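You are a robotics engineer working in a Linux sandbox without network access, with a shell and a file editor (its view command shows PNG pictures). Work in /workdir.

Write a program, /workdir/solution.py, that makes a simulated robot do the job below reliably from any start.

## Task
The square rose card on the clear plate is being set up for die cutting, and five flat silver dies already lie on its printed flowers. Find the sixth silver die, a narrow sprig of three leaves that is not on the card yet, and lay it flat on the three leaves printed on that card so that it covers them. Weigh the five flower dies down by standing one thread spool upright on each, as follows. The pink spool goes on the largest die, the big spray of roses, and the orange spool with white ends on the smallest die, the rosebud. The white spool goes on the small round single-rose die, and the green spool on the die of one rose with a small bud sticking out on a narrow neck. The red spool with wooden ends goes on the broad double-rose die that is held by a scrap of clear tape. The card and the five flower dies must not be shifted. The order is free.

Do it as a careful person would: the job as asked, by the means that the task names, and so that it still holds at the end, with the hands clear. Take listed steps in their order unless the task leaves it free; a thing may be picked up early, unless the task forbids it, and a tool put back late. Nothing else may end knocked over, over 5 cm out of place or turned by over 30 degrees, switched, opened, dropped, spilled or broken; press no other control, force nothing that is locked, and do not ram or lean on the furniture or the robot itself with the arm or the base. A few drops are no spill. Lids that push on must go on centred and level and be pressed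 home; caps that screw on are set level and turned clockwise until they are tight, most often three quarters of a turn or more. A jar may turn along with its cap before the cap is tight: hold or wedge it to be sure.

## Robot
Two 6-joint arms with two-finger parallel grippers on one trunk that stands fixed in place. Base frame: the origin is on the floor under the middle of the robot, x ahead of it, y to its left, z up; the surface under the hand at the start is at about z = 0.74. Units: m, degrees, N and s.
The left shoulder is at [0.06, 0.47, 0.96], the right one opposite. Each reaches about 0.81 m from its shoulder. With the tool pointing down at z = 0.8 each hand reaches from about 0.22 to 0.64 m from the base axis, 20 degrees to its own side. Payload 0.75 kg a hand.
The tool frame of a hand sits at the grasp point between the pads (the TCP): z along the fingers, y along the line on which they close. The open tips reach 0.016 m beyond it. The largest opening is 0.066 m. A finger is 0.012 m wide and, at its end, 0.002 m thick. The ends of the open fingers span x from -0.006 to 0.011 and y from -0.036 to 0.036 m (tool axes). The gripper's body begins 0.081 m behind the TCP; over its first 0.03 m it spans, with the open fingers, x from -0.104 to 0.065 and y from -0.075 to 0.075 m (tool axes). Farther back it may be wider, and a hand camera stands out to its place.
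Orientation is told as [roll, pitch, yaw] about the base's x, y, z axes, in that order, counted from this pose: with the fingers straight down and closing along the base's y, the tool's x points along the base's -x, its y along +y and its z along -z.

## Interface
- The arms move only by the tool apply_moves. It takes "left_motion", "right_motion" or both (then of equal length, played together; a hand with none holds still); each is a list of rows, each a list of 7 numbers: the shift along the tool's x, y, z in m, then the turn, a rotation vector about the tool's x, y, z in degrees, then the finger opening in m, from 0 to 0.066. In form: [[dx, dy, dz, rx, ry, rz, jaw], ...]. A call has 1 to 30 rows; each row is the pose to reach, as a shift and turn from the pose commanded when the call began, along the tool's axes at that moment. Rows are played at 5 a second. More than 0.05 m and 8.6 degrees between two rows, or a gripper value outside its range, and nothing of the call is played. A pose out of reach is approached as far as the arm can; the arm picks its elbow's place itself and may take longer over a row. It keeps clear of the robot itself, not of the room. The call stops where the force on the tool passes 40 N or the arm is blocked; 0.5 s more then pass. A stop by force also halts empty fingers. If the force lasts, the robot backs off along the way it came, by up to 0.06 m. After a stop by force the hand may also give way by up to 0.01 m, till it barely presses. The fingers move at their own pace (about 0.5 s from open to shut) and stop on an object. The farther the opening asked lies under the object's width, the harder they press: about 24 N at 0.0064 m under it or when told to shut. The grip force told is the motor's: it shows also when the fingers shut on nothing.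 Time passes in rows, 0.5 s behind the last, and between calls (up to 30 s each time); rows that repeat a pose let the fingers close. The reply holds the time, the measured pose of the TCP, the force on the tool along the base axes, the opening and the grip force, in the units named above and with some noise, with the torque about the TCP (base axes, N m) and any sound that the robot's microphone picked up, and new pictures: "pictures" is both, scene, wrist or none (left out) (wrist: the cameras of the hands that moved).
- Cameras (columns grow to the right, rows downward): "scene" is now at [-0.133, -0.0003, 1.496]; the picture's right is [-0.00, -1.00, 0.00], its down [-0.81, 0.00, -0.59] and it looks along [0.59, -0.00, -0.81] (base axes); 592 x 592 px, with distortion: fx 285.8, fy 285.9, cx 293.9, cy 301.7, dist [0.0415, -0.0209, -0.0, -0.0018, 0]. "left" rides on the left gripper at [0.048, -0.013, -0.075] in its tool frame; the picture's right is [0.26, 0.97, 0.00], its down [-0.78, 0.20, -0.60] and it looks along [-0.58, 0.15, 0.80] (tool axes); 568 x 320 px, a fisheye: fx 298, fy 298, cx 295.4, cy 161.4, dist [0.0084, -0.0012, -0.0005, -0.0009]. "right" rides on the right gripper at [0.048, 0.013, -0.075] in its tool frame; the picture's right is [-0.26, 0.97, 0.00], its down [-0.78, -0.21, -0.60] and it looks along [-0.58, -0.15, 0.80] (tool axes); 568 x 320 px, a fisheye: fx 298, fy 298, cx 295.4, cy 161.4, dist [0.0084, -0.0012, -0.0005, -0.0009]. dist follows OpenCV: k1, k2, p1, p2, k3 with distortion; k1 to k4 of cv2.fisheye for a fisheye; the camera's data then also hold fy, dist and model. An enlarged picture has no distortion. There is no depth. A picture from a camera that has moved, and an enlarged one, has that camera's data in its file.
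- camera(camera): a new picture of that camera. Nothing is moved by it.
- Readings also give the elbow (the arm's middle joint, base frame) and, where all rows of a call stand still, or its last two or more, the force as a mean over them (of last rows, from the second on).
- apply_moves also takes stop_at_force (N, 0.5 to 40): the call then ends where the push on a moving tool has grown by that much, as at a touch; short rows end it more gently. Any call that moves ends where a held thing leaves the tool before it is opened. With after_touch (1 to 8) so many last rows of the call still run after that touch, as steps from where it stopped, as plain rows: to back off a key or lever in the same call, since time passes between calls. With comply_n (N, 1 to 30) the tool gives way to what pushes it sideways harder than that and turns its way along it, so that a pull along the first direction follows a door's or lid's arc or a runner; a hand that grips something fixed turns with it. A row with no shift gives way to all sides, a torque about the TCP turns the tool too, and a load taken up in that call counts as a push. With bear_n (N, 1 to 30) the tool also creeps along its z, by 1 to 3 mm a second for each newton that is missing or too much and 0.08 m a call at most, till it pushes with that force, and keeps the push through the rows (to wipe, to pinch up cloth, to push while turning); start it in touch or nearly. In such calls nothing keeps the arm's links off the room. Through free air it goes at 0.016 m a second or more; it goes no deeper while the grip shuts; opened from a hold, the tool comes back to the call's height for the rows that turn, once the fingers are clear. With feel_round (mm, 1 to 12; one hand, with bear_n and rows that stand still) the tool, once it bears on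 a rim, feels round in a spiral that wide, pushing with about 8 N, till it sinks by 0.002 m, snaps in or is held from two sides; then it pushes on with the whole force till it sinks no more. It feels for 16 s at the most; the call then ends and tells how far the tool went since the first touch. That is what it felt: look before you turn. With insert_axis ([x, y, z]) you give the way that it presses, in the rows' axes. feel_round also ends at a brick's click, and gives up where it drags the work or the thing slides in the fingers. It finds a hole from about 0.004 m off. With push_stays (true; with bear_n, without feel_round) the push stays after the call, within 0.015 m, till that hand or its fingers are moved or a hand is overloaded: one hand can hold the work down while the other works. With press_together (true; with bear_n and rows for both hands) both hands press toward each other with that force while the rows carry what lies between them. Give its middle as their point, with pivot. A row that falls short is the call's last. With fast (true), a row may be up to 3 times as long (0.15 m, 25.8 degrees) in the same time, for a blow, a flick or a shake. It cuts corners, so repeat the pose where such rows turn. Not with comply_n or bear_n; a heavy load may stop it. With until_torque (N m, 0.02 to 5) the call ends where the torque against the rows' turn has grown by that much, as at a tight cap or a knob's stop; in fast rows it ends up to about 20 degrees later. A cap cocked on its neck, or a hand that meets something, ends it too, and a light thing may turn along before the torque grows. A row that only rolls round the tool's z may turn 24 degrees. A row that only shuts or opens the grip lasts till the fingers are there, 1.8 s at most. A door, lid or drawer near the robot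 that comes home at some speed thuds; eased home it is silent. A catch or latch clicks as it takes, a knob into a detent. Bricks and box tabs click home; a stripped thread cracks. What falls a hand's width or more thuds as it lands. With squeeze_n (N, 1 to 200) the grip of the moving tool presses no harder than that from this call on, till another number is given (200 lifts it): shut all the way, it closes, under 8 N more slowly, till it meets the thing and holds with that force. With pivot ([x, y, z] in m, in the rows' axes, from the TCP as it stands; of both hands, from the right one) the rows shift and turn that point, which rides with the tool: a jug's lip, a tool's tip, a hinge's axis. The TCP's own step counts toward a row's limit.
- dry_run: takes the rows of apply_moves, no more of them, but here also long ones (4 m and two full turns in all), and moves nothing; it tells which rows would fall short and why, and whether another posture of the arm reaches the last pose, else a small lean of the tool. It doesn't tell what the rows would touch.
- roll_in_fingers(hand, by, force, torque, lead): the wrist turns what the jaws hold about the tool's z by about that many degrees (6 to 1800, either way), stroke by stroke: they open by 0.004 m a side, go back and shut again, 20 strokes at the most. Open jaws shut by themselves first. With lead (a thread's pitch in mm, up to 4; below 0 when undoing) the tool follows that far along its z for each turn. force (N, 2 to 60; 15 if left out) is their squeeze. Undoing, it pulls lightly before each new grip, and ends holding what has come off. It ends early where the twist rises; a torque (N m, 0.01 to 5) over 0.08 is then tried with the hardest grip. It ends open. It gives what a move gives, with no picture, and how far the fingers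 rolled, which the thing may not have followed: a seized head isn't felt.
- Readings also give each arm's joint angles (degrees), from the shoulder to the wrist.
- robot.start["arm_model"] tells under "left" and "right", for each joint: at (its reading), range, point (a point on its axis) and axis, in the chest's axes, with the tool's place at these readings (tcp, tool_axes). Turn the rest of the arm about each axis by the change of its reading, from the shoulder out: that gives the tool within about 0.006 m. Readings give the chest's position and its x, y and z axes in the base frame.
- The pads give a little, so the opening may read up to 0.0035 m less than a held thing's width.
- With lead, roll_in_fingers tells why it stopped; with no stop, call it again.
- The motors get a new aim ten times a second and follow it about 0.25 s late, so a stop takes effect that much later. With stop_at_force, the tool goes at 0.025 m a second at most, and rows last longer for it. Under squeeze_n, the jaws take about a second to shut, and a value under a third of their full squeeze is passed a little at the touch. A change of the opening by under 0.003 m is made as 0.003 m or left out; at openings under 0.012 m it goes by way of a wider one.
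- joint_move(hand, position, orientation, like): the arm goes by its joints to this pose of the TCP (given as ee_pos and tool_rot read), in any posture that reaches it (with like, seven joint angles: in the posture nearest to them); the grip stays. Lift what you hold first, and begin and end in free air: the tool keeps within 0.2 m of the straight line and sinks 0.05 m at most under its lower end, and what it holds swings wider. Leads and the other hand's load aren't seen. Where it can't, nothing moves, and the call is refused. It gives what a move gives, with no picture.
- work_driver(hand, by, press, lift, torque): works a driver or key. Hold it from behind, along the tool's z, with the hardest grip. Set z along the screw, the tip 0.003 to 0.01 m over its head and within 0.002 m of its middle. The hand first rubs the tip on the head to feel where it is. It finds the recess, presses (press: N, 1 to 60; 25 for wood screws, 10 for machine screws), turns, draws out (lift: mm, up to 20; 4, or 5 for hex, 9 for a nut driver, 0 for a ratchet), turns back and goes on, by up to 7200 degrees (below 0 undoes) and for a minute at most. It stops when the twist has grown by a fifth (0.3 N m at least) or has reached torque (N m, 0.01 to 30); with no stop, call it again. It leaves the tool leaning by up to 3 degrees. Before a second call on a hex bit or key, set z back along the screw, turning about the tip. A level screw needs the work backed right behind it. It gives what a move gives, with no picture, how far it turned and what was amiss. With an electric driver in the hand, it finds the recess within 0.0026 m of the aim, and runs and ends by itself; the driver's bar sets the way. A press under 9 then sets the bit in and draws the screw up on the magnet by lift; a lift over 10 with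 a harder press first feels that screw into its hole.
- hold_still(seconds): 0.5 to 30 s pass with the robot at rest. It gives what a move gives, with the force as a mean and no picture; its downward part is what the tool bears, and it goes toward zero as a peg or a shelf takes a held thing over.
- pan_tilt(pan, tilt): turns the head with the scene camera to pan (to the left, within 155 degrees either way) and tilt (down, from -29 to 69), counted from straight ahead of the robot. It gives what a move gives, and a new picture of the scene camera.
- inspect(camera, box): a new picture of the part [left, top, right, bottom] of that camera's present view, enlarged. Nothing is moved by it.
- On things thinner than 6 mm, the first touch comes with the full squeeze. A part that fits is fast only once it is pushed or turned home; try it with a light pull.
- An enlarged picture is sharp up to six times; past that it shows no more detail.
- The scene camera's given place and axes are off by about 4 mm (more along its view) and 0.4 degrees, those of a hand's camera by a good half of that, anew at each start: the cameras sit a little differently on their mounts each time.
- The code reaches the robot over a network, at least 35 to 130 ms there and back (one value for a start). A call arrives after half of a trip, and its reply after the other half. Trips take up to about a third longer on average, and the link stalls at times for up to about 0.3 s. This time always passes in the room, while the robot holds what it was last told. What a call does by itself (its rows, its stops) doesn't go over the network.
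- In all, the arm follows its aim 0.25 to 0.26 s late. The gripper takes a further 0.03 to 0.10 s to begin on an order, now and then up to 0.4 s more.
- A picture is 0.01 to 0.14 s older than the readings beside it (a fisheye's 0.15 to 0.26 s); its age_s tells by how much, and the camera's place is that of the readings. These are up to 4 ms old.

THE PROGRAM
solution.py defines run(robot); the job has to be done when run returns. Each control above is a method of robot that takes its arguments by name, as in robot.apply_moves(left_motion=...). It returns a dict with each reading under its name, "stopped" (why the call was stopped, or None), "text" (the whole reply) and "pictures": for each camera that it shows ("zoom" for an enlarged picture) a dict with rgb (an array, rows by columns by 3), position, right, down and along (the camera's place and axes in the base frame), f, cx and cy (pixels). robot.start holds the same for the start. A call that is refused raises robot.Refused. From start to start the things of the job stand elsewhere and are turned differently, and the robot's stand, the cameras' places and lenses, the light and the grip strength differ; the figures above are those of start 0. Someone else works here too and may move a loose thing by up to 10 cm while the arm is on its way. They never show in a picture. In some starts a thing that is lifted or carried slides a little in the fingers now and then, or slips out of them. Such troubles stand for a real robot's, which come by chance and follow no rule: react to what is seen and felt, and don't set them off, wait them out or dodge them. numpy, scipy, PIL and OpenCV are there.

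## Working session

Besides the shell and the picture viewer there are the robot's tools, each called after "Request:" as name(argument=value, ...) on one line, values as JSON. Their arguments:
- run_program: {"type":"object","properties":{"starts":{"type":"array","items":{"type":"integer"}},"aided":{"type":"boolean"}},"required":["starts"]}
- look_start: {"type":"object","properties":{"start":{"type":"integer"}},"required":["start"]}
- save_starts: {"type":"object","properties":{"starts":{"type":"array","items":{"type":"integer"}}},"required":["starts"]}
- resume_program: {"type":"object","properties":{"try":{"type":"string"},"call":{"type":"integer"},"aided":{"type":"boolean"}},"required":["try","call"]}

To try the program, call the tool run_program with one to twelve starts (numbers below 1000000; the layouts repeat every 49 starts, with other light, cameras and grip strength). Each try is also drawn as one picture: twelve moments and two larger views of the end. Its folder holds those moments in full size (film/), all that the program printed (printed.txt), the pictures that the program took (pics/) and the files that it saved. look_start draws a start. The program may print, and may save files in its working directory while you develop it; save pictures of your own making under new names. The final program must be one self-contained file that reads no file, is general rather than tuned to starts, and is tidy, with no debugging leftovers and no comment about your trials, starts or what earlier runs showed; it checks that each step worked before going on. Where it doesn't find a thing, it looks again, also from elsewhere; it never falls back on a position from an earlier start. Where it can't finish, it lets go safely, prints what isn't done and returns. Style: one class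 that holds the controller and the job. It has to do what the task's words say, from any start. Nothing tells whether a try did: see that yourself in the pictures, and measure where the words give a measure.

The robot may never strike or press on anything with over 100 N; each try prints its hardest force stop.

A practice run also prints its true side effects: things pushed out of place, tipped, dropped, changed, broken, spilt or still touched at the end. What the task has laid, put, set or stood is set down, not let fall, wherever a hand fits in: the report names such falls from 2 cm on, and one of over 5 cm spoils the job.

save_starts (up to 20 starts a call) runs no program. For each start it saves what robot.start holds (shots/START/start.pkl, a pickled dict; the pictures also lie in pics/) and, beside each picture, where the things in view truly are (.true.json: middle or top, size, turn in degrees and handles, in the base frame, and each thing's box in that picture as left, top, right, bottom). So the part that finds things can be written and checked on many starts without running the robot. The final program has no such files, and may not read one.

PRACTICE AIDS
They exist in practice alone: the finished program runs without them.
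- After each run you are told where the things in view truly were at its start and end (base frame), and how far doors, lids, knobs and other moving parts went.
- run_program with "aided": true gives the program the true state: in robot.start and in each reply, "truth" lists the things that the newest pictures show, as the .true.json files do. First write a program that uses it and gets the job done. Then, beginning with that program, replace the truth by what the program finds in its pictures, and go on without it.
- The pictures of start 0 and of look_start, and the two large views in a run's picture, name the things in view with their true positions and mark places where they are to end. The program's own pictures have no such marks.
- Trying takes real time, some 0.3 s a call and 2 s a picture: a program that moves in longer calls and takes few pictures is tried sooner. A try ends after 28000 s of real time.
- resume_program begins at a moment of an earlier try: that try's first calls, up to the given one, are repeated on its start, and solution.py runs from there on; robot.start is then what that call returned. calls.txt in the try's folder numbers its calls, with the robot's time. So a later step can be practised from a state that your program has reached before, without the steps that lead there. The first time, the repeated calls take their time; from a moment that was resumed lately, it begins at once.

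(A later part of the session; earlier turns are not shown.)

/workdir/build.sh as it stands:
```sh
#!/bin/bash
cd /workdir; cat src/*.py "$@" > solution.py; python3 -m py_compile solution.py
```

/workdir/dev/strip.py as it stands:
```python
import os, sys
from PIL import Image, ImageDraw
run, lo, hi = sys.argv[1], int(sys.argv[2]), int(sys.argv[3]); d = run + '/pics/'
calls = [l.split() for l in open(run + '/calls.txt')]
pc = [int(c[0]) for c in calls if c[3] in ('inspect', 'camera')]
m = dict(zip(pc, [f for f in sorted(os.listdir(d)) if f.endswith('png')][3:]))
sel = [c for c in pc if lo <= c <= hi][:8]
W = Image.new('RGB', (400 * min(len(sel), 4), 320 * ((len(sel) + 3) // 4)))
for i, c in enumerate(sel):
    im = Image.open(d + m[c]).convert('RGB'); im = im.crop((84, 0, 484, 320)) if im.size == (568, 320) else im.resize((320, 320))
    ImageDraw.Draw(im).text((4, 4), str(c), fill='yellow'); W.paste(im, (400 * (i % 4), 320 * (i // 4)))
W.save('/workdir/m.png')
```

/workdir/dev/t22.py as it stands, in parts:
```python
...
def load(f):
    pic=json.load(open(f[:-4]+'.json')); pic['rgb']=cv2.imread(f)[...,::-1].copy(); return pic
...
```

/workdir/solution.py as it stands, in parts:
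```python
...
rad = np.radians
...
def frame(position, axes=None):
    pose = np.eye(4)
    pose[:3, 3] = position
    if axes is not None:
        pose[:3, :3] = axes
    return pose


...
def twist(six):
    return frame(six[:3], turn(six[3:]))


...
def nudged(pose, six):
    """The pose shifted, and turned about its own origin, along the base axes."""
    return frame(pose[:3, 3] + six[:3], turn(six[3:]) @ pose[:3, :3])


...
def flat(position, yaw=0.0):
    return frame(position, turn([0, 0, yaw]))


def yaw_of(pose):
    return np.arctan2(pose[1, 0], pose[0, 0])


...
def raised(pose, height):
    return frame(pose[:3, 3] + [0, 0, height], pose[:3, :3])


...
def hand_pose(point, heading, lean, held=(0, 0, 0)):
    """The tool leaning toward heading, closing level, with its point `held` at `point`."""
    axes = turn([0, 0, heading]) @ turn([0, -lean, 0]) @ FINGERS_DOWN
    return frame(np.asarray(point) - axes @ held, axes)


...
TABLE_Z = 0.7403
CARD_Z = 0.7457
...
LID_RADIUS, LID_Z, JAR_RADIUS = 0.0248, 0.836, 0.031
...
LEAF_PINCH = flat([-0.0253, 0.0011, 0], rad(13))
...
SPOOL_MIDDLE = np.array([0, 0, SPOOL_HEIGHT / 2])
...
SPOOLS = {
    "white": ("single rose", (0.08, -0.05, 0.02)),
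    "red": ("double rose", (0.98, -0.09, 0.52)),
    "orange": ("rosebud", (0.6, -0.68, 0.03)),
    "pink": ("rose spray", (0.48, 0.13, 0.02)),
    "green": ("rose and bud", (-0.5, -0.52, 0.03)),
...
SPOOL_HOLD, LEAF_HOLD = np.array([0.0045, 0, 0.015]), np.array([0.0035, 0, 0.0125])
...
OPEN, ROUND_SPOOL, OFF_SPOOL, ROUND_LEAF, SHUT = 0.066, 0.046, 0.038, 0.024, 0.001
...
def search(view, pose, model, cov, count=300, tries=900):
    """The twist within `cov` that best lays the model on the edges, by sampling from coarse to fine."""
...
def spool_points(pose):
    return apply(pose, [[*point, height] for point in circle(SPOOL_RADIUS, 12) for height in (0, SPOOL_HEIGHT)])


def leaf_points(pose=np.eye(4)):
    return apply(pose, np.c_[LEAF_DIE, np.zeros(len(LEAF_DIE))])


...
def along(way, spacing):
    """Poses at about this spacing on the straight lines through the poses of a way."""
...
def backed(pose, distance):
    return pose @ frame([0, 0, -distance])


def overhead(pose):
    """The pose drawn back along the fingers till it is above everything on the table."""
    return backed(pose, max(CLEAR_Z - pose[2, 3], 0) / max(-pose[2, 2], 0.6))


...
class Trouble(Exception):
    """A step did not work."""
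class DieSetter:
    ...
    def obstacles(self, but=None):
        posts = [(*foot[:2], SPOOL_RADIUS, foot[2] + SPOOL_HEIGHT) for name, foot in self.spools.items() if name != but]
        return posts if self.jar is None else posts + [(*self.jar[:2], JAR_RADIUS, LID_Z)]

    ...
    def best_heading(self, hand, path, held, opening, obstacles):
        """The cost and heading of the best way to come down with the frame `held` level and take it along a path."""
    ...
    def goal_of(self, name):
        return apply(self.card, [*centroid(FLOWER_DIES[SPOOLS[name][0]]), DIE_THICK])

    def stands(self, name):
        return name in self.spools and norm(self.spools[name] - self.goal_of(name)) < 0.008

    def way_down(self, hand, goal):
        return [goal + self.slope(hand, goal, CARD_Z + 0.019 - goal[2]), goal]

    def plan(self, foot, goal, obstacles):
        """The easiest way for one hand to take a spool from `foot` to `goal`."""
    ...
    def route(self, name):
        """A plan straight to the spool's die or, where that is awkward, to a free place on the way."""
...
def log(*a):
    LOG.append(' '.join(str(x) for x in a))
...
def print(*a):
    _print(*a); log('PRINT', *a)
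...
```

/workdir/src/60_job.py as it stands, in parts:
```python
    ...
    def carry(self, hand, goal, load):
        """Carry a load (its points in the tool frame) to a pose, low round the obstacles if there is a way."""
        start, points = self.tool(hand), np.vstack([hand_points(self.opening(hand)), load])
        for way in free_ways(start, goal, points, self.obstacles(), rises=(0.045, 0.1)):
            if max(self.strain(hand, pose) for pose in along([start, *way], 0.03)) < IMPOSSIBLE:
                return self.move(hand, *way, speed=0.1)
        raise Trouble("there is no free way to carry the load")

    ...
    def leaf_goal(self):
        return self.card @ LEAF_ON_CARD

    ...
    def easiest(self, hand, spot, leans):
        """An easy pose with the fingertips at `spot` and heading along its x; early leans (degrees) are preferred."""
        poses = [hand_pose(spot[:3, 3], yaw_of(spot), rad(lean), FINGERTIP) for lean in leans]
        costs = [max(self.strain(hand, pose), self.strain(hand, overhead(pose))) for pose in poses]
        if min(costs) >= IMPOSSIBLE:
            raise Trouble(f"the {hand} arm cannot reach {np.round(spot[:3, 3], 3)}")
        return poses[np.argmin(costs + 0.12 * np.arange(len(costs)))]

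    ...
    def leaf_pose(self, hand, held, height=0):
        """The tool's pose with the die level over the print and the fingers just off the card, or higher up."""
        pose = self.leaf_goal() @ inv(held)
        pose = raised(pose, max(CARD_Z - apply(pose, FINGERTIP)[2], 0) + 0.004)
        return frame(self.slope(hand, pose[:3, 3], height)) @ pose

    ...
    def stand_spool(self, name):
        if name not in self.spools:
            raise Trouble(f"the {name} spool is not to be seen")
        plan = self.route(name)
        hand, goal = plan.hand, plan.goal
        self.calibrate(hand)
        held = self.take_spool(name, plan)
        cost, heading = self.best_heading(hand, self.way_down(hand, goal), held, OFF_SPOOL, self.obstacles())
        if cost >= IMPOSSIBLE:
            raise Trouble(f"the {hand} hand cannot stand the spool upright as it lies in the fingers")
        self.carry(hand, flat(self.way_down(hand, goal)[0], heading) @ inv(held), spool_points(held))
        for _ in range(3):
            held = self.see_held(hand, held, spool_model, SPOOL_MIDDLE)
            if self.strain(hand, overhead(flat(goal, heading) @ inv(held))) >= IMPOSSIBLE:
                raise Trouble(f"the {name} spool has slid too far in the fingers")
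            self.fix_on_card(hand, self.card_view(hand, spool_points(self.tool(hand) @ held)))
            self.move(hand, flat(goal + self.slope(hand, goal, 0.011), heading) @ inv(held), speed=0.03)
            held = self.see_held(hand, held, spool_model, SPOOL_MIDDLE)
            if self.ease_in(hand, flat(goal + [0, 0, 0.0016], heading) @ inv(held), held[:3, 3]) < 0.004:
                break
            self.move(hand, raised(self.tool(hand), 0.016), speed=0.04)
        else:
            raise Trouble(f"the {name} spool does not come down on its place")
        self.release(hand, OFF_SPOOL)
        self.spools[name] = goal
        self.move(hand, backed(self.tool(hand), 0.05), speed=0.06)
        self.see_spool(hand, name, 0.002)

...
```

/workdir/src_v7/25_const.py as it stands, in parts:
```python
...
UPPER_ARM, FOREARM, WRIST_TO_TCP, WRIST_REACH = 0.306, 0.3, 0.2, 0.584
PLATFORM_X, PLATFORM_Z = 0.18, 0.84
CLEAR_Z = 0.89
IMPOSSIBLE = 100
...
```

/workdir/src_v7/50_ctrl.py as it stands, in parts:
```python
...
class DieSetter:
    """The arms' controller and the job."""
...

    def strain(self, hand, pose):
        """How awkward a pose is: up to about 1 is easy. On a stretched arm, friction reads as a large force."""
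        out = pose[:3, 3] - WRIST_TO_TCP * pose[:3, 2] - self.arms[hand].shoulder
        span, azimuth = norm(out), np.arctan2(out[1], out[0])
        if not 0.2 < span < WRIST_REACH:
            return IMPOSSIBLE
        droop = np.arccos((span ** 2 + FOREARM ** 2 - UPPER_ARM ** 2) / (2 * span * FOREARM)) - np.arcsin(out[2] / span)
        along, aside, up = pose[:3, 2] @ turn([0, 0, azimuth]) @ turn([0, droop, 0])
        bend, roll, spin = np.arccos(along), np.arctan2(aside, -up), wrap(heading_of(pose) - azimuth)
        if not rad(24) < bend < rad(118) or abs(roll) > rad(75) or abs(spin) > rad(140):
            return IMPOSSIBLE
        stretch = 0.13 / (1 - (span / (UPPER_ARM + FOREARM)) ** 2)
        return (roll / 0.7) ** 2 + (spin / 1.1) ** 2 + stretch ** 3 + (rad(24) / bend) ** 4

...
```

View /workdir/m.png

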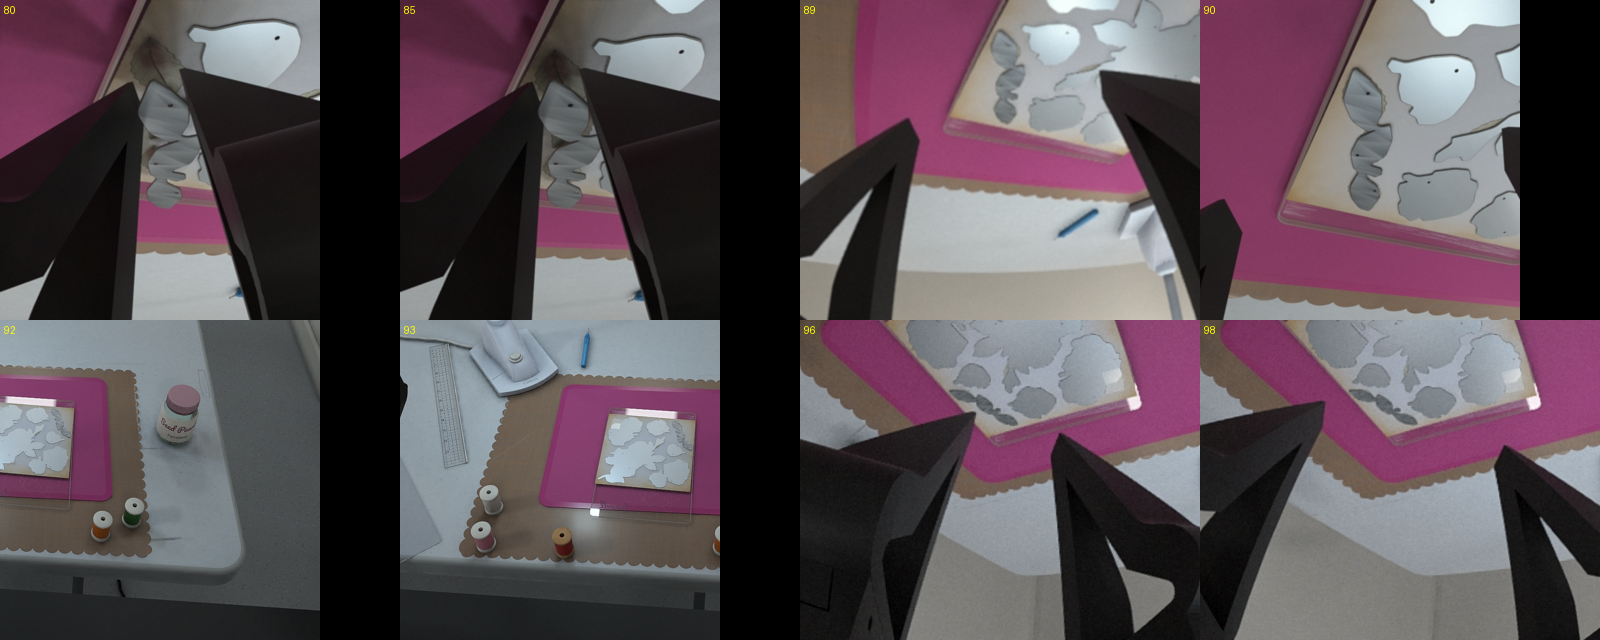

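```bash
cd /workdir && sed -n 20,66p runs/082_start372/calls.txt | awk '{printf "%s:%s ", $1, substr($4,1,3)}'; python dev/strip.py runs/082_start372 36 67
```

```text
20:app 21:ins 22:app 23:app 24:ins 25:app 26:ins 27:app 28:app 29:app 30:app 31:app 32:ins 33:app 34:ins 35:app 36:ins 37:app 38:app 39:app 40:app 41:app 42:app 43:app 44:app 45:ins 46:app 47:app 48:app 49:app 50:ins 51:ins 52:ins 53:app 54:ins 55:app 56:ins 57:app 58:ins 59:app 60:app 61:app 62:app 63:app 64:app 65:app 66:ins 
```

View /workdir/m.png

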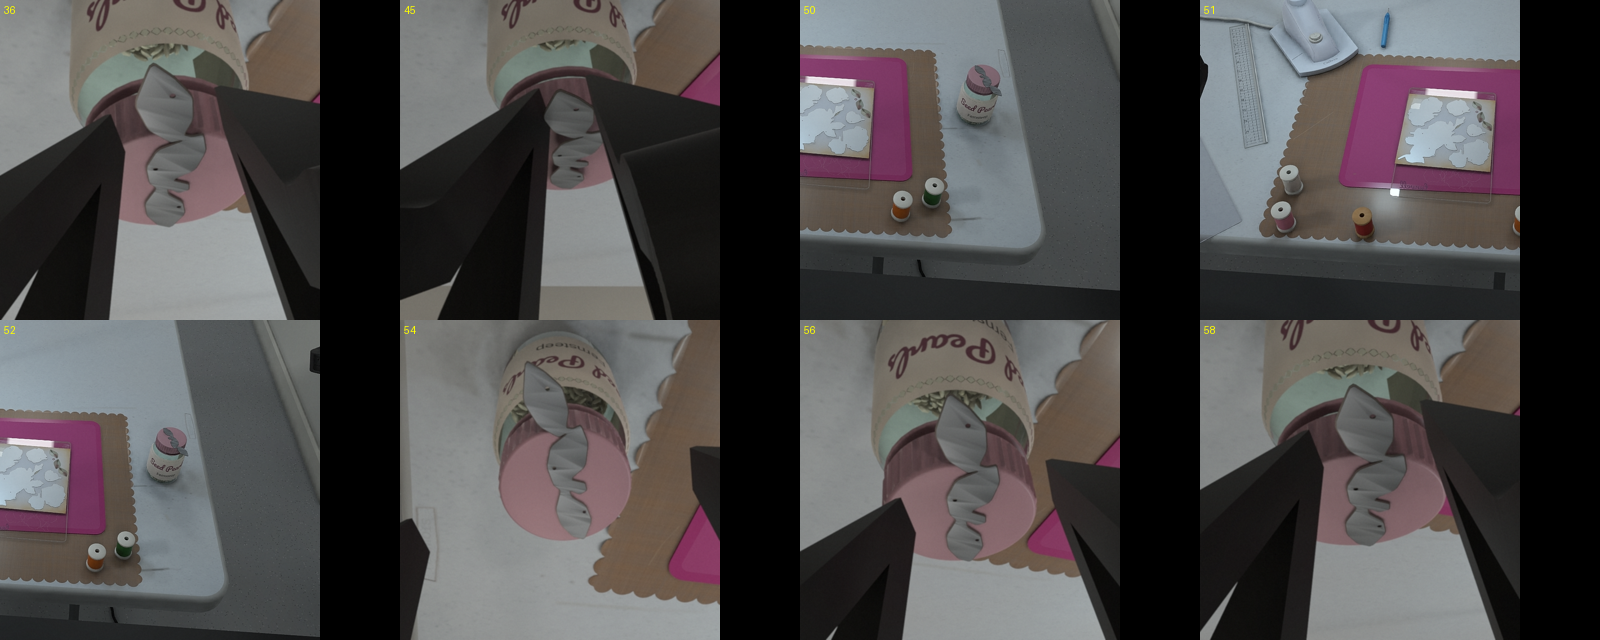

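```bash
cd /workdir && python - <<'E'
import re
p='src/50_ctrl.py'; s=open(p).read()
s=s.replace('def strain(self, hand, pose):','def strain(self, hand, pose, least_bend=rad(24)):')
s=s.replace('if not rad(24) < bend < rad(118)','if not least_bend < bend < rad(118)')
open(p,'w').write(s)
p='src/60_job.py'; s=open(p).read()
assert 'max(self.strain(hand, pose) for pose in along([start, *way], 0.03))' in s
s=s.replace('max(self.strain(hand, pose) for pose in along([start, *way], 0.03))','max(self.strain(hand, pose, rad(15)) for pose in along([start, *way], 0.03))')
open(p,'w').write(s)
E
./build.sh; ls shots | head -3; grep -h "find_edge" runs/0[67]*/log.txt | head -5
cat > dev/margin.py <<'E'
import importlib.util, pickle, glob, sys, numpy as np
from types import SimpleNamespace as NS
s = importlib.util.spec_from_file_location('f', sys.argv[1]); f = importlib.util.module_from_spec(s); s.loader.exec_module(f)
globals().update({k: v for k, v in vars(f).items() if k != 'f'})
job = DieSetter(NS(start=pickle.load(open(sorted(glob.glob('shots/*/start.pkl'))[0], 'rb')), Refused=KeyError))
rng = np.random.default_rng(0)
for cx, cy in product((.439, .489, .539), (-.049, .001, .051)):
    out = []
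    for where in ('lid', 'edge'):
        bad, tilts, leans = 0, [], set()
        for _ in range(40):
            e = rng.normal(0, .003, 2); job.card = flat([cx + e[0], cy + e[1], CARD_Z], rad(-2.0))
            job.jar = np.array([cx + .031 + e[0], cy - .251 + e[1], LID_Z]); job.spools = {}
            leaf = flat(job.jar + [-.007, -.009, 0], rad(32 + rng.normal(0, 3))) if where == 'lid' else flat([cx - .095, cy - .335, TABLE_Z], rad(75 + rng.normal(0, 5)))
            lay = job.easiest('right', job.leaf_goal() @ LEAF_PINCH, range(22, 40, 2)); lean = np.arccos(-lay[2, 2]); leans.add(round(np.degrees(lean)))
            spot = leaf @ LEAF_PINCH; pinch = hand_pose(spot[:3, 3], yaw_of(spot), lean, LEAF_HOLD)
            tilt = rng.uniform(-1, 7)
            held = inv(pinch) @ spot @ twist(np.r_[0, 0, 0, 0, rad(tilt), rng.normal(0, .04)]) @ inv(LEAF_PINCH)
            start = nudged(backed(raised(pinch, .007), .006), np.r_[rng.normal(0, .002, 3), rng.normal(0, .008, 3)])
            job.tool = lambda hand: start; job.move = lambda *a, **k: None; job.opening = lambda hand: .012
            try: job.carry('right', job.leaf_pose('right', held, .021), leaf_points(held))
            except Trouble: bad += 1; tilts.append(round(tilt))
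        out.append('%s lean %s refused %d/40 %s' % (where, sorted(leans), bad, sorted(set(tilts))))
    print(cx, cy, ' | '.join(out))
E
echo old; python dev/margin.py final_v3.py; echo new; python dev/margin.py solution.py
```

```text
0
1
10
find_edge c48 t191 (np.float64(0.391717274994156),) -0.3327641828953063
find_edge c67 t224 (np.float64(0.391717274994156),) -0.3327641828953063
find_edge c73 t242 (np.float64(0.391717274994156),) -0.3327641828953063
find_edge c79 t259 (np.float64(0.391717274994156),) -0.3327641828953063
old
0.439 -0.049 lid lean [22] refused 28/40 [2, 3, 4, 5, 6, 7] | edge lean [22] refused 24/40 [1, 2, 3, 4, 5, 6, 7]
0.439 0.001 lid lean [22] refused 12/40 [4, 5, 6, 7] | edge lean [22] refused 13/40 [5, 6, 7]
0.439 0.051 lid lean [22] refused 0/40 [] | edge lean [22] refused 7/40 [2, 3, 4, 5, 6, 7]
0.489 -0.049 lid lean [22] refused 9/40 [5, 6] | edge lean [22] refused 13/40 [5, 6, 7]
0.489 0.001 lid lean [22] refused 0/40 [] | edge lean [22] refused 0/40 []
0.489 0.051 lid lean [22, 24, 26] refused 0/40 [] | edge lean [22, 24, 26] refused 0/40 []
0.539 -0.049 lid lean [22] refused 0/40 [] | edge lean [22] refused 0/40 []
0.539 0.001 lid lean [22, 24, 26] refused 0/40 [] | edge lean [24, 26] refused 0/40 []
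0.539 0.051 lid lean [32, 34] refused 21/40 [1, 3, 4, 5, 6, 7] | edge lean [32, 34] refused 17/40 [4, 5, 6, 7]
new
0.439 -0.049 lid lean [22] refused 1/40 [7] | edge lean [22] refused 0/40 []
0.439 0.001 lid lean [22] refused 0/40 [] | edge lean [22] refused 0/40 []
0.439 0.051 lid lean [22] refused 0/40 [] | edge lean [22] refused 0/40 []
0.489 -0.049 lid lean [22] refused 0/40 [] | edge lean [22] refused 0/40 []
0.489 0.001 lid lean [22] refused 0/40 [] | edge lean [22] refused 0/40 []
0.489 0.051 lid lean [22, 24, 26] refused 0/40 [] | edge lean [22, 24, 26] refused 0/40 []
0.539 -0.049 lid lean [22] refused 0/40 [] | edge lean [22] refused 0/40 []
0.539 0.001 lid lean [22, 24, 26] refused 0/40 [] | edge lean [24, 26] refused 0/40 []
0.539 0.051 lid lean [32, 34] refused 0/40 [] | edge lean [32, 34] refused 0/40 []
```

```bash
cd /workdir && sed -i 's/tilt = rng.uniform(-1, 7)/tilt = rng.uniform(-9, 9)/' dev/margin.py && echo old; python dev/margin.py final_v3.py; echo new; python dev/margin.py solution.py; python - <<'E'
import glob,re,numpy as np
# lean at the pinch against lean at the lay, from the logged runs
out=[]
for p in glob.glob('/workdir/runs/0[678]*/log.txt'):
    L=open(p).read().splitlines()
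    for i,l in enumerate(L):
        if 'grip' in l and "', 0)" in l and float(l.split()[-1])<0.016:
            m=[int(re.search(r' l(\d+)$',x).group(1)) for x in L[i:i+14] if x.strip().startswith('move') and re.search(r' l(\d+)$',x)]
            if len(m)>1: out.append(m[1]-m[0])
print(sorted(out))
E
```

```text
old
0.439 -0.049 lid lean [22] refused 17/40 [2, 3, 4, 6, 7, 8, 9] | edge lean [22] refused 14/40 [2, 3, 4, 6, 7, 8, 9]
0.439 0.001 lid lean [22] refused 11/40 [5, 6, 7, 8, 9] | edge lean [22] refused 12/40 [5, 6, 7, 8, 9]
0.439 0.051 lid lean [22] refused 0/40 [] | edge lean [22] refused 9/40 [-2, 0, 2, 4, 7, 8, 9]
0.489 -0.049 lid lean [22] refused 7/40 [5, 6, 8] | edge lean [22] refused 11/40 [5, 6, 7, 8, 9]
0.489 0.001 lid lean [22] refused 2/40 [8, 9] | edge lean [22] refused 1/40 [9]
0.489 0.051 lid lean [22, 24, 26] refused 0/40 [] | edge lean [22, 24, 26] refused 0/40 []
0.539 -0.049 lid lean [22] refused 1/40 [9] | edge lean [22] refused 2/40 [8, 9]
0.539 0.001 lid lean [22, 24, 26] refused 1/40 [7] | edge lean [24, 26] refused 1/40 [8]
0.539 0.051 lid lean [32, 34] refused 17/40 [-4, 1, 3, 4, 5, 6, 7, 8, 9] | edge lean [32, 34] refused 13/40 [5, 6, 7, 8, 9]
new
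0.439 -0.049 lid lean [22] refused 3/40 [8, 9] | edge lean [22] refused 3/40 [8, 9]
0.439 0.001 lid lean [22] refused 0/40 [] | edge lean [22] refused 0/40 []
0.439 0.051 lid lean [22] refused 0/40 [] | edge lean [22] refused 0/40 []
0.489 -0.049 lid lean [22] refused 0/40 [] | edge lean [22] refused 0/40 []
0.489 0.001 lid lean [22] refused 0/40 [] | edge lean [22] refused 0/40 []
0.489 0.051 lid lean [22, 24, 26] refused 0/40 [] | edge lean [22, 24, 26] refused 0/40 []
0.539 -0.049 lid lean [22] refused 0/40 [] | edge lean [22] refused 0/40 []
0.539 0.001 lid lean [22, 24, 26] refused 0/40 [] | edge lean [24, 26] refused 0/40 []
0.539 0.051 lid lean [32, 34] refused 0/40 [] | edge lean [32, 34] refused 1/40 [9]
[-3, -1, -1, -1, -1, 0, 0, 0, 0, 1, 1]
```

```bash
cd /workdir && python - <<'E'
p='src/25_const.py'; s=open(p).read()
s=s.replace("PLATFORM_X, PLATFORM_Z", "# The wrist's least bend: plans keep a reserve for how the load comes to lie in the fingers.\nPLANNED_BEND, LEAST_BEND = rad(24), rad(15)\nPLATFORM_X, PLATFORM_Z",1)
open(p,'w').write(s)
p='src/50_ctrl.py'; s=open(p).read()
s=s.replace('least_bend=rad(24)','least_bend=PLANNED_BEND').replace('(rad(24) / bend) ** 4','(PLANNED_BEND / bend) ** 4')
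open(p,'w').write(s)
p='src/60_job.py'; s=open(p).read()
s=s.replace('pose, rad(15)) for pose in along','pose, LEAST_BEND) for pose in along')
s=s.replace('overhead(flat(goal, heading) @ inv(held))) >= IMPOSSIBLE','overhead(flat(goal, heading) @ inv(held)), LEAST_BEND) >= IMPOSSIBLE')
open(p,'w').write(s)
E
./build.sh; diff solution.py final_v3.py; ls shots | wc -l; ls shots/0 shots/0/pics; python -c "
import json;d=json.load(open('/workdir/shots/0/pics/000_scene.true.json'));print(type(d));x=d if isinstance(d,list) else list(d.values())[0];print([ (t['name'],t.get('centre')) for t in x][:14])"; nproc
```

```text
219,220d218
< # The wrist's least bend: plans keep a reserve for how the load comes to lie in the fingers.
< PLANNED_BEND, LEAST_BEND = rad(24), rad(15)
711c709
<     def strain(self, hand, pose, least_bend=PLANNED_BEND):
---
>     def strain(self, hand, pose):
720c718
<         if not least_bend < bend < rad(118) or abs(roll) > rad(75) or abs(spin) > rad(140):
---
>         if not rad(24) < bend < rad(118) or abs(roll) > rad(75) or abs(spin) > rad(140):
723c721
<         return (roll / 0.7) ** 2 + (spin / 1.1) ** 2 + stretch ** 3 + (PLANNED_BEND / bend) ** 4
---
>         return (roll / 0.7) ** 2 + (spin / 1.1) ** 2 + stretch ** 3 + (rad(24) / bend) ** 4
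1060c1058
<             if max(self.strain(hand, pose, LEAST_BEND) for pose in along([start, *way], 0.03)) < IMPOSSIBLE:
---
>             if max(self.strain(hand, pose) for pose in along([start, *way], 0.03)) < IMPOSSIBLE:
1422c1420
<             if self.strain(hand, overhead(flat(goal, heading) @ inv(held)), LEAST_BEND) >= IMPOSSIBLE:
---
>             if self.strain(hand, overhead(flat(goal, heading) @ inv(held))) >= IMPOSSIBLE:
49
shots/0:
pics
start.pkl

shots/0/pics:
000_left.json
000_left.png
000_left.true.json
000_right.json
000_right.png
000_right.true.json
000_scene.json
000_scene.png
000_scene.true.json
<class 'dict'>
2Traceback (most recent call last):
  File "<string>", line 2, in <module>
    import json;d=json.load(open('/workdir/shots/0/pics/000_scene.true.json'));print(type(d));x=d if isinstance(d,list) else list(d.values())[0];print([ (t['name'],t.get('centre')) for t in x][:14])
                                                                                                                                                                                              ^
TypeError: 'float' object is not iterable
```

```bash
cd /workdir && python -c "
import json;d=json.load(open('shots/0/pics/000_scene.true.json'));print({k:type(v).__name__ for k,v in d.items()})
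x=[v for v in d.values() if isinstance(v,list)][0];print([ (t['name'],t.get('centre')) for t in x][:14])"; cat dev/lay.py | head -20
```

```text
{'time_s': 'float', 'things': 'list'}
[('leaf trio die', [0.521, -0.251, 0.837]), ('leaves printed on the pink topper', None), ('thread spool', [0.334, 0.247, 0.762]), ('rose spray die', [0.47, 0.021, 0.746]), ('thread spool', [0.329, -0.163, 0.762]), ('rose and bud die', [0.444, -0.038, 0.746]), ('thread spool', [0.329, 0.17, 0.762]), ('double rose die', [0.528, 0.043, 0.746]), ('thread spool', [0.403, 0.25, 0.762]), ('single rose die', [0.54, -0.014, 0.746]), ('thread spool', [0.296, -0.067, 0.762]), ('rosebud die', [0.492, -0.048, 0.746]), ('bead jar lid', [0.52, -0.25, 0.829]), ('lamp head', [0.627, 0.163, 1.196])]
import re,glob,sys,numpy as np
for d in sys.argv[1:]:
    try: L=open(d+'/log.txt').read().splitlines()
    except FileNotFoundError: continue
    try:
        a=next(i for i,l in enumerate(L) if 'see_held' in l); b=next(i for i,l in enumerate(L) if 'release' in l and i>a); c=next(i for i,l in enumerate(L) if 'route' in l)
    except StopIteration: continue
    z=[(l.split()[0][0]+re.search(r'miss \[(.*?)\]',l)[1].split()[2]) for l in L[a:b] if re.match(r'\s+(move|settle|ease_in) ',l)]
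    T=[l for l in L[:b] if 'TRUE leaf' in l]; 
    zs=[eval(l.split('die ')[1])[2] for l in T[-2:]]
    sh=lambda part:[l.split('TRUE ')[1][:12] for l in part if 'TRUE' in l and ' die' in l and 'leaf' not in l]
    print(d[5:],' '.join(z),'| z',zs[0],'| leaf:',sh(L[:c]),'spools:',sh(L[c:]))
```

```bash
cd /workdir && cat > dev/margin2.py <<'E'
import importlib.util, pickle, json, sys, numpy as np
from types import SimpleNamespace as NS
from multiprocessing import Pool
s = importlib.util.spec_from_file_location('f', 'solution.py'); f = importlib.util.module_from_spec(s); s.loader.exec_module(f)
globals().update({k: v for k, v in vars(f).items() if k != 'f' and not k.startswith('__')})
def one(n):
    rng = np.random.default_rng(n); T = json.load(open(f'shots/{n}/pics/000_scene.true.json'))['things']
    job = DieSetter(NS(start=pickle.load(open(f'shots/{n}/start.pkl', 'rb')), Refused=KeyError))
    feet = [np.array([*t['centre'][:2], TABLE_Z]) for t in T if t['name'] == 'thread spool']
    card = [t['centre'] for t in T if t['name'] == 'pink rose topper card']
    if len(feet) < 5 or not card: return n, ['unseen'], 0
    job.card = flat([*card[0][:2], CARD_Z], rad(-2)); job.jar = np.array([card[0][0] + .031, card[0][1] - .251, LID_Z])
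    job.move = lambda *a, **k: None; job.opening = lambda hand: .023; notes, count = [], 0
    for moved in (False, True):
        job.spools = dict(zip(('pink', 'green', 'red', 'white', 'orange'), feet))
        for name in SPOOLS:
            for _ in range(40 * moved):
                p = job.spools[name] + np.r_[rng.uniform(-.09, .09, 2), 0]; q = p - job.card[:3, 3]
                if norm(p - job.spools[name]) < .1 and p[0] > .235 and (q[0] < -.14 or abs(q[1]) > .17) and q[1] > -.29 and all(norm(p[:2] - o[:2]) > o[2] + .03 for o in job.obstacles(name)): job.spools[name] = p; break
            for leg in range(3):
                try: plan = job.route(name)
                except Trouble as t: notes.append(f'{name}{"*" * moved} route {np.round(job.spools[name][:2], 2)}'); break
                foot = job.spools.pop(name); hand = plan.hand; bad = 0
                for _ in range(3):
                    count += 1
                    start = nudged(raised(flat(foot, plan.heading) @ inv(plan.held), .02), np.r_[rng.normal(0, .001, 3), rng.normal(0, .006, 3)])
                    held = plan.held @ frame(SPOOL_MIDDLE) @ twist(np.r_[0, 0, 0, 0, rng.normal(0, .04), 0]) @ frame(-SPOOL_MIDDLE); job.tool = lambda hand: start
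                    cost, heading = job.best_heading(hand, job.way_down(hand, plan.goal), held, OFF_SPOOL, job.obstacles())
                    try:
                        if cost >= IMPOSSIBLE: raise Trouble('head')
                        job.carry(hand, flat(job.way_down(hand, plan.goal)[0], heading) @ inv(held), spool_points(held))
                    except Trouble as t: bad += 1; why = str(t)[:16]
                if bad: notes.append(f'{name}{"*" * moved} {why} {bad}/3 {np.round(foot[:2], 2)} {hand} cost {plan.cost:.1f}')
                job.spools[name] = plan.goal
                if job.stands(name): break
            job.spools[name] = job.goal_of(name)
    return n, notes, count
if __name__ == '__main__':
    total = 0
    with Pool(2) as pool:
        for n, notes, count in pool.imap(one, range(49)):
            total += count
            if notes: print(n, notes, flush=True)
    print('carries', total)
E
time timeout 570 python dev/margin2.py
```

```text
0 ['unseen']
1 ['unseen']
2 ['unseen']
3 ['unseen']
4 ['unseen']
6 ['unseen']
7 ['unseen']
10 ['orange* head 1/3 [ 0.29 -0.12] right cost 2.0']
11 ['unseen']
13 ['unseen']
14 ['unseen']
19 ['unseen']
20 ['unseen']
21 ['orange head 1/3 [0.37 0.04] right cost 5.0']
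22 ['unseen']
23 ['unseen']
25 ['unseen']
28 ['unseen']
29 ['white head 1/3 [0.36 0.28] left cost 4.9']
31 ['unseen']
32 ['unseen']
33 ['unseen']
34 ['orange head 1/3 [0.38 0.02] right cost 4.9']
35 ['unseen']
36 ['unseen']
37 ['unseen']
39 ['unseen']
42 ['unseen']
43 ['unseen']
44 ['unseen']
47 ['unseen']
carries 672
real	0m50.636s
user	1m38.561s
sys	0m0.107s
```

```bash
cd /workdir && python - <<'E'
s=open('dev/margin2.py').read()
s=s.replace("    if len(feet) < 5 or not card: return n, ['unseen'], 0\n","""    card = [[(.439, .489, .539)[n % 3], (-.049, .001, .051)[n // 3 % 3]]]
    while True:
        feet = [np.array([*(np.array(card[0]) + c[:2] + rng.uniform(-1, 1, 2) * c[2:]), TABLE_Z]) for c in np.array([(-.165, .21, .045, .04), (-.16, -.14, .045, .045), (-.175, .11, .03, .06), (-.085, .225, .045, .03), (-.17, -.03, .03, .06)])]
        if min(norm(a - b) for i, a in enumerate(feet) for b in feet[:i]) > .05: break
""").replace("shots/{n}/","shots/{n % 49}/").replace("range(49))","range(108))")
open('dev/margin2.py','w').write(s)
E
time timeout 570 python dev/margin2.py
```

```text
2 ['red* head 2/3 [0.42 0.13] left cost 10.0']
7 ['white head 1/3 [0.45 0.29] left cost 3.8']
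12 ['white* head 1/3 [0.37 0.24] left cost 4.4']
14 ['red* head 1/3 [0.37 0.04] left cost 5.1']
16 ['orange* head 1/3 [ 0.33 -0.02] right cost 2.3']
20 ['red head 1/3 [0.36 0.01] left cost 9.6', 'red* head 1/3 [ 0.31 -0.04] left cost 9.3']
23 ['white* head 1/3 [0.37 0.15] right cost 7.7']
25 ['white* head 1/3 [0.5 0.3] left cost 3.2']
26 ['red* head 1/3 [0.34 0.08] left cost 3.0']
29 ['red head 1/3 [0.34 0.  ] left cost 9.5', 'red* head 1/3 [ 0.34 -0.03] left cost 9.1']
34 ['orange head 1/3 [0.32 0.08] right cost 2.0']
38 ['red* head 2/3 [0.4  0.06] left cost 9.6']
40 ['white head 1/3 [0.32 0.09] right cost 3.2']
44 ['orange* head 1/3 [0.32 0.03] right cost 5.3']
47 ['red head 1/3 [0.39 0.05] left cost 9.5', 'red* head 1/3 [0.35 0.05] left cost 10.1']
53 ['white head 1/3 [0.48 0.29] left cost 7.0']
56 ['red* head 1/3 [0.31 0.05] left cost 10.6']
59 ['white* head 1/3 [0.37 0.15] right cost 7.6']
64 ['pink* head 1/3 [0.3  0.22] left cost 4.7']
65 ['red* head 1/3 [0.39 0.11] left cost 10.1']
74 ['red head 2/3 [0.37 0.06] left cost 9.8']
77 ['white* head 1/3 [0.37 0.15] right cost 7.9']
93 ['white head 1/3 [0.4  0.22] left cost 4.1']
97 ['white* head 1/3 [0.5  0.25] left cost 3.0']
101 ['red* head 1/3 [0.35 0.19] left cost 10.6']
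107 ['orange* head 1/3 [0.33 0.13] right cost 4.4']
carries 3561
real	5m25.120s
user	10m42.006s
sys	0m0.152s
```

```bash
cd /workdir && ./build.sh && cp solution.py final_v4.py && rm -rf src_v8 && cp -r src src_v8 && awk 'length>120' solution.py | wc -l; python - <<'E'
import json,collections
g=collections.defaultdict(list)
for n in range(49):
    T=[t for c in ('scene','left','right') for t in json.load(open(f'/workdir/shots/{n}/pics/000_{c}.true.json'))['things']]
    c=[t['centre'][:2] for t in T if t['name']=='pink rose topper card']
    g[tuple(c[0]) if c else None].append(n+392)
for k in g: print(k,g[k])
E
```

```text
0
None [392, 393, 394, 395, 396, 398, 399, 403, 405, 406, 411, 412, 414, 415, 417, 420, 423, 424, 425, 427, 428, 429, 431, 434, 435, 436, 439]
(0.489, 0.001) [397, 401, 402, 404, 408, 410, 416, 432, 433, 440]
(0.539, 0.051) [400, 413, 422, 426, 438]
(0.539, -0.049) [407]
(0.489, 0.051) [409, 418, 421, 430, 437]
(0.439, 0.001) [419]
```

```bash
cd /workdir && python - <<'E'
import json,collections
g=collections.defaultdict(list)
for n in range(49):
    T=[t for c in ('scene','left','right') for t in json.load(open(f'/workdir/shots/{n}/pics/000_{c}.true.json'))['things']]
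    c=[t['centre'][:2] for t in T if t['name']=='rose spray die']
    g[(round(c[0][0]+.019,2),round(c[0][1]-.02,2)) if c else None].append(n+392)
for k in g: print(k,g[k])
E
```

```text
(0.49, 0.0) [392, 397, 398, 401, 402, 404, 408, 410, 414, 416, 423, 424, 425, 432, 433, 440]
(0.49, -0.05) [393, 427, 435, 439]
(0.44, 0.0) [394, 399, 405, 412, 415, 419, 428, 431, 434]
(0.49, 0.05) [395, 406, 409, 418, 421, 430, 436, 437]
(0.44, -0.05) [396, 411]
(0.54, 0.05) [400, 413, 422, 426, 438]
(0.44, 0.05) [403, 429]
(0.54, -0.05) [407, 417, 420]
```

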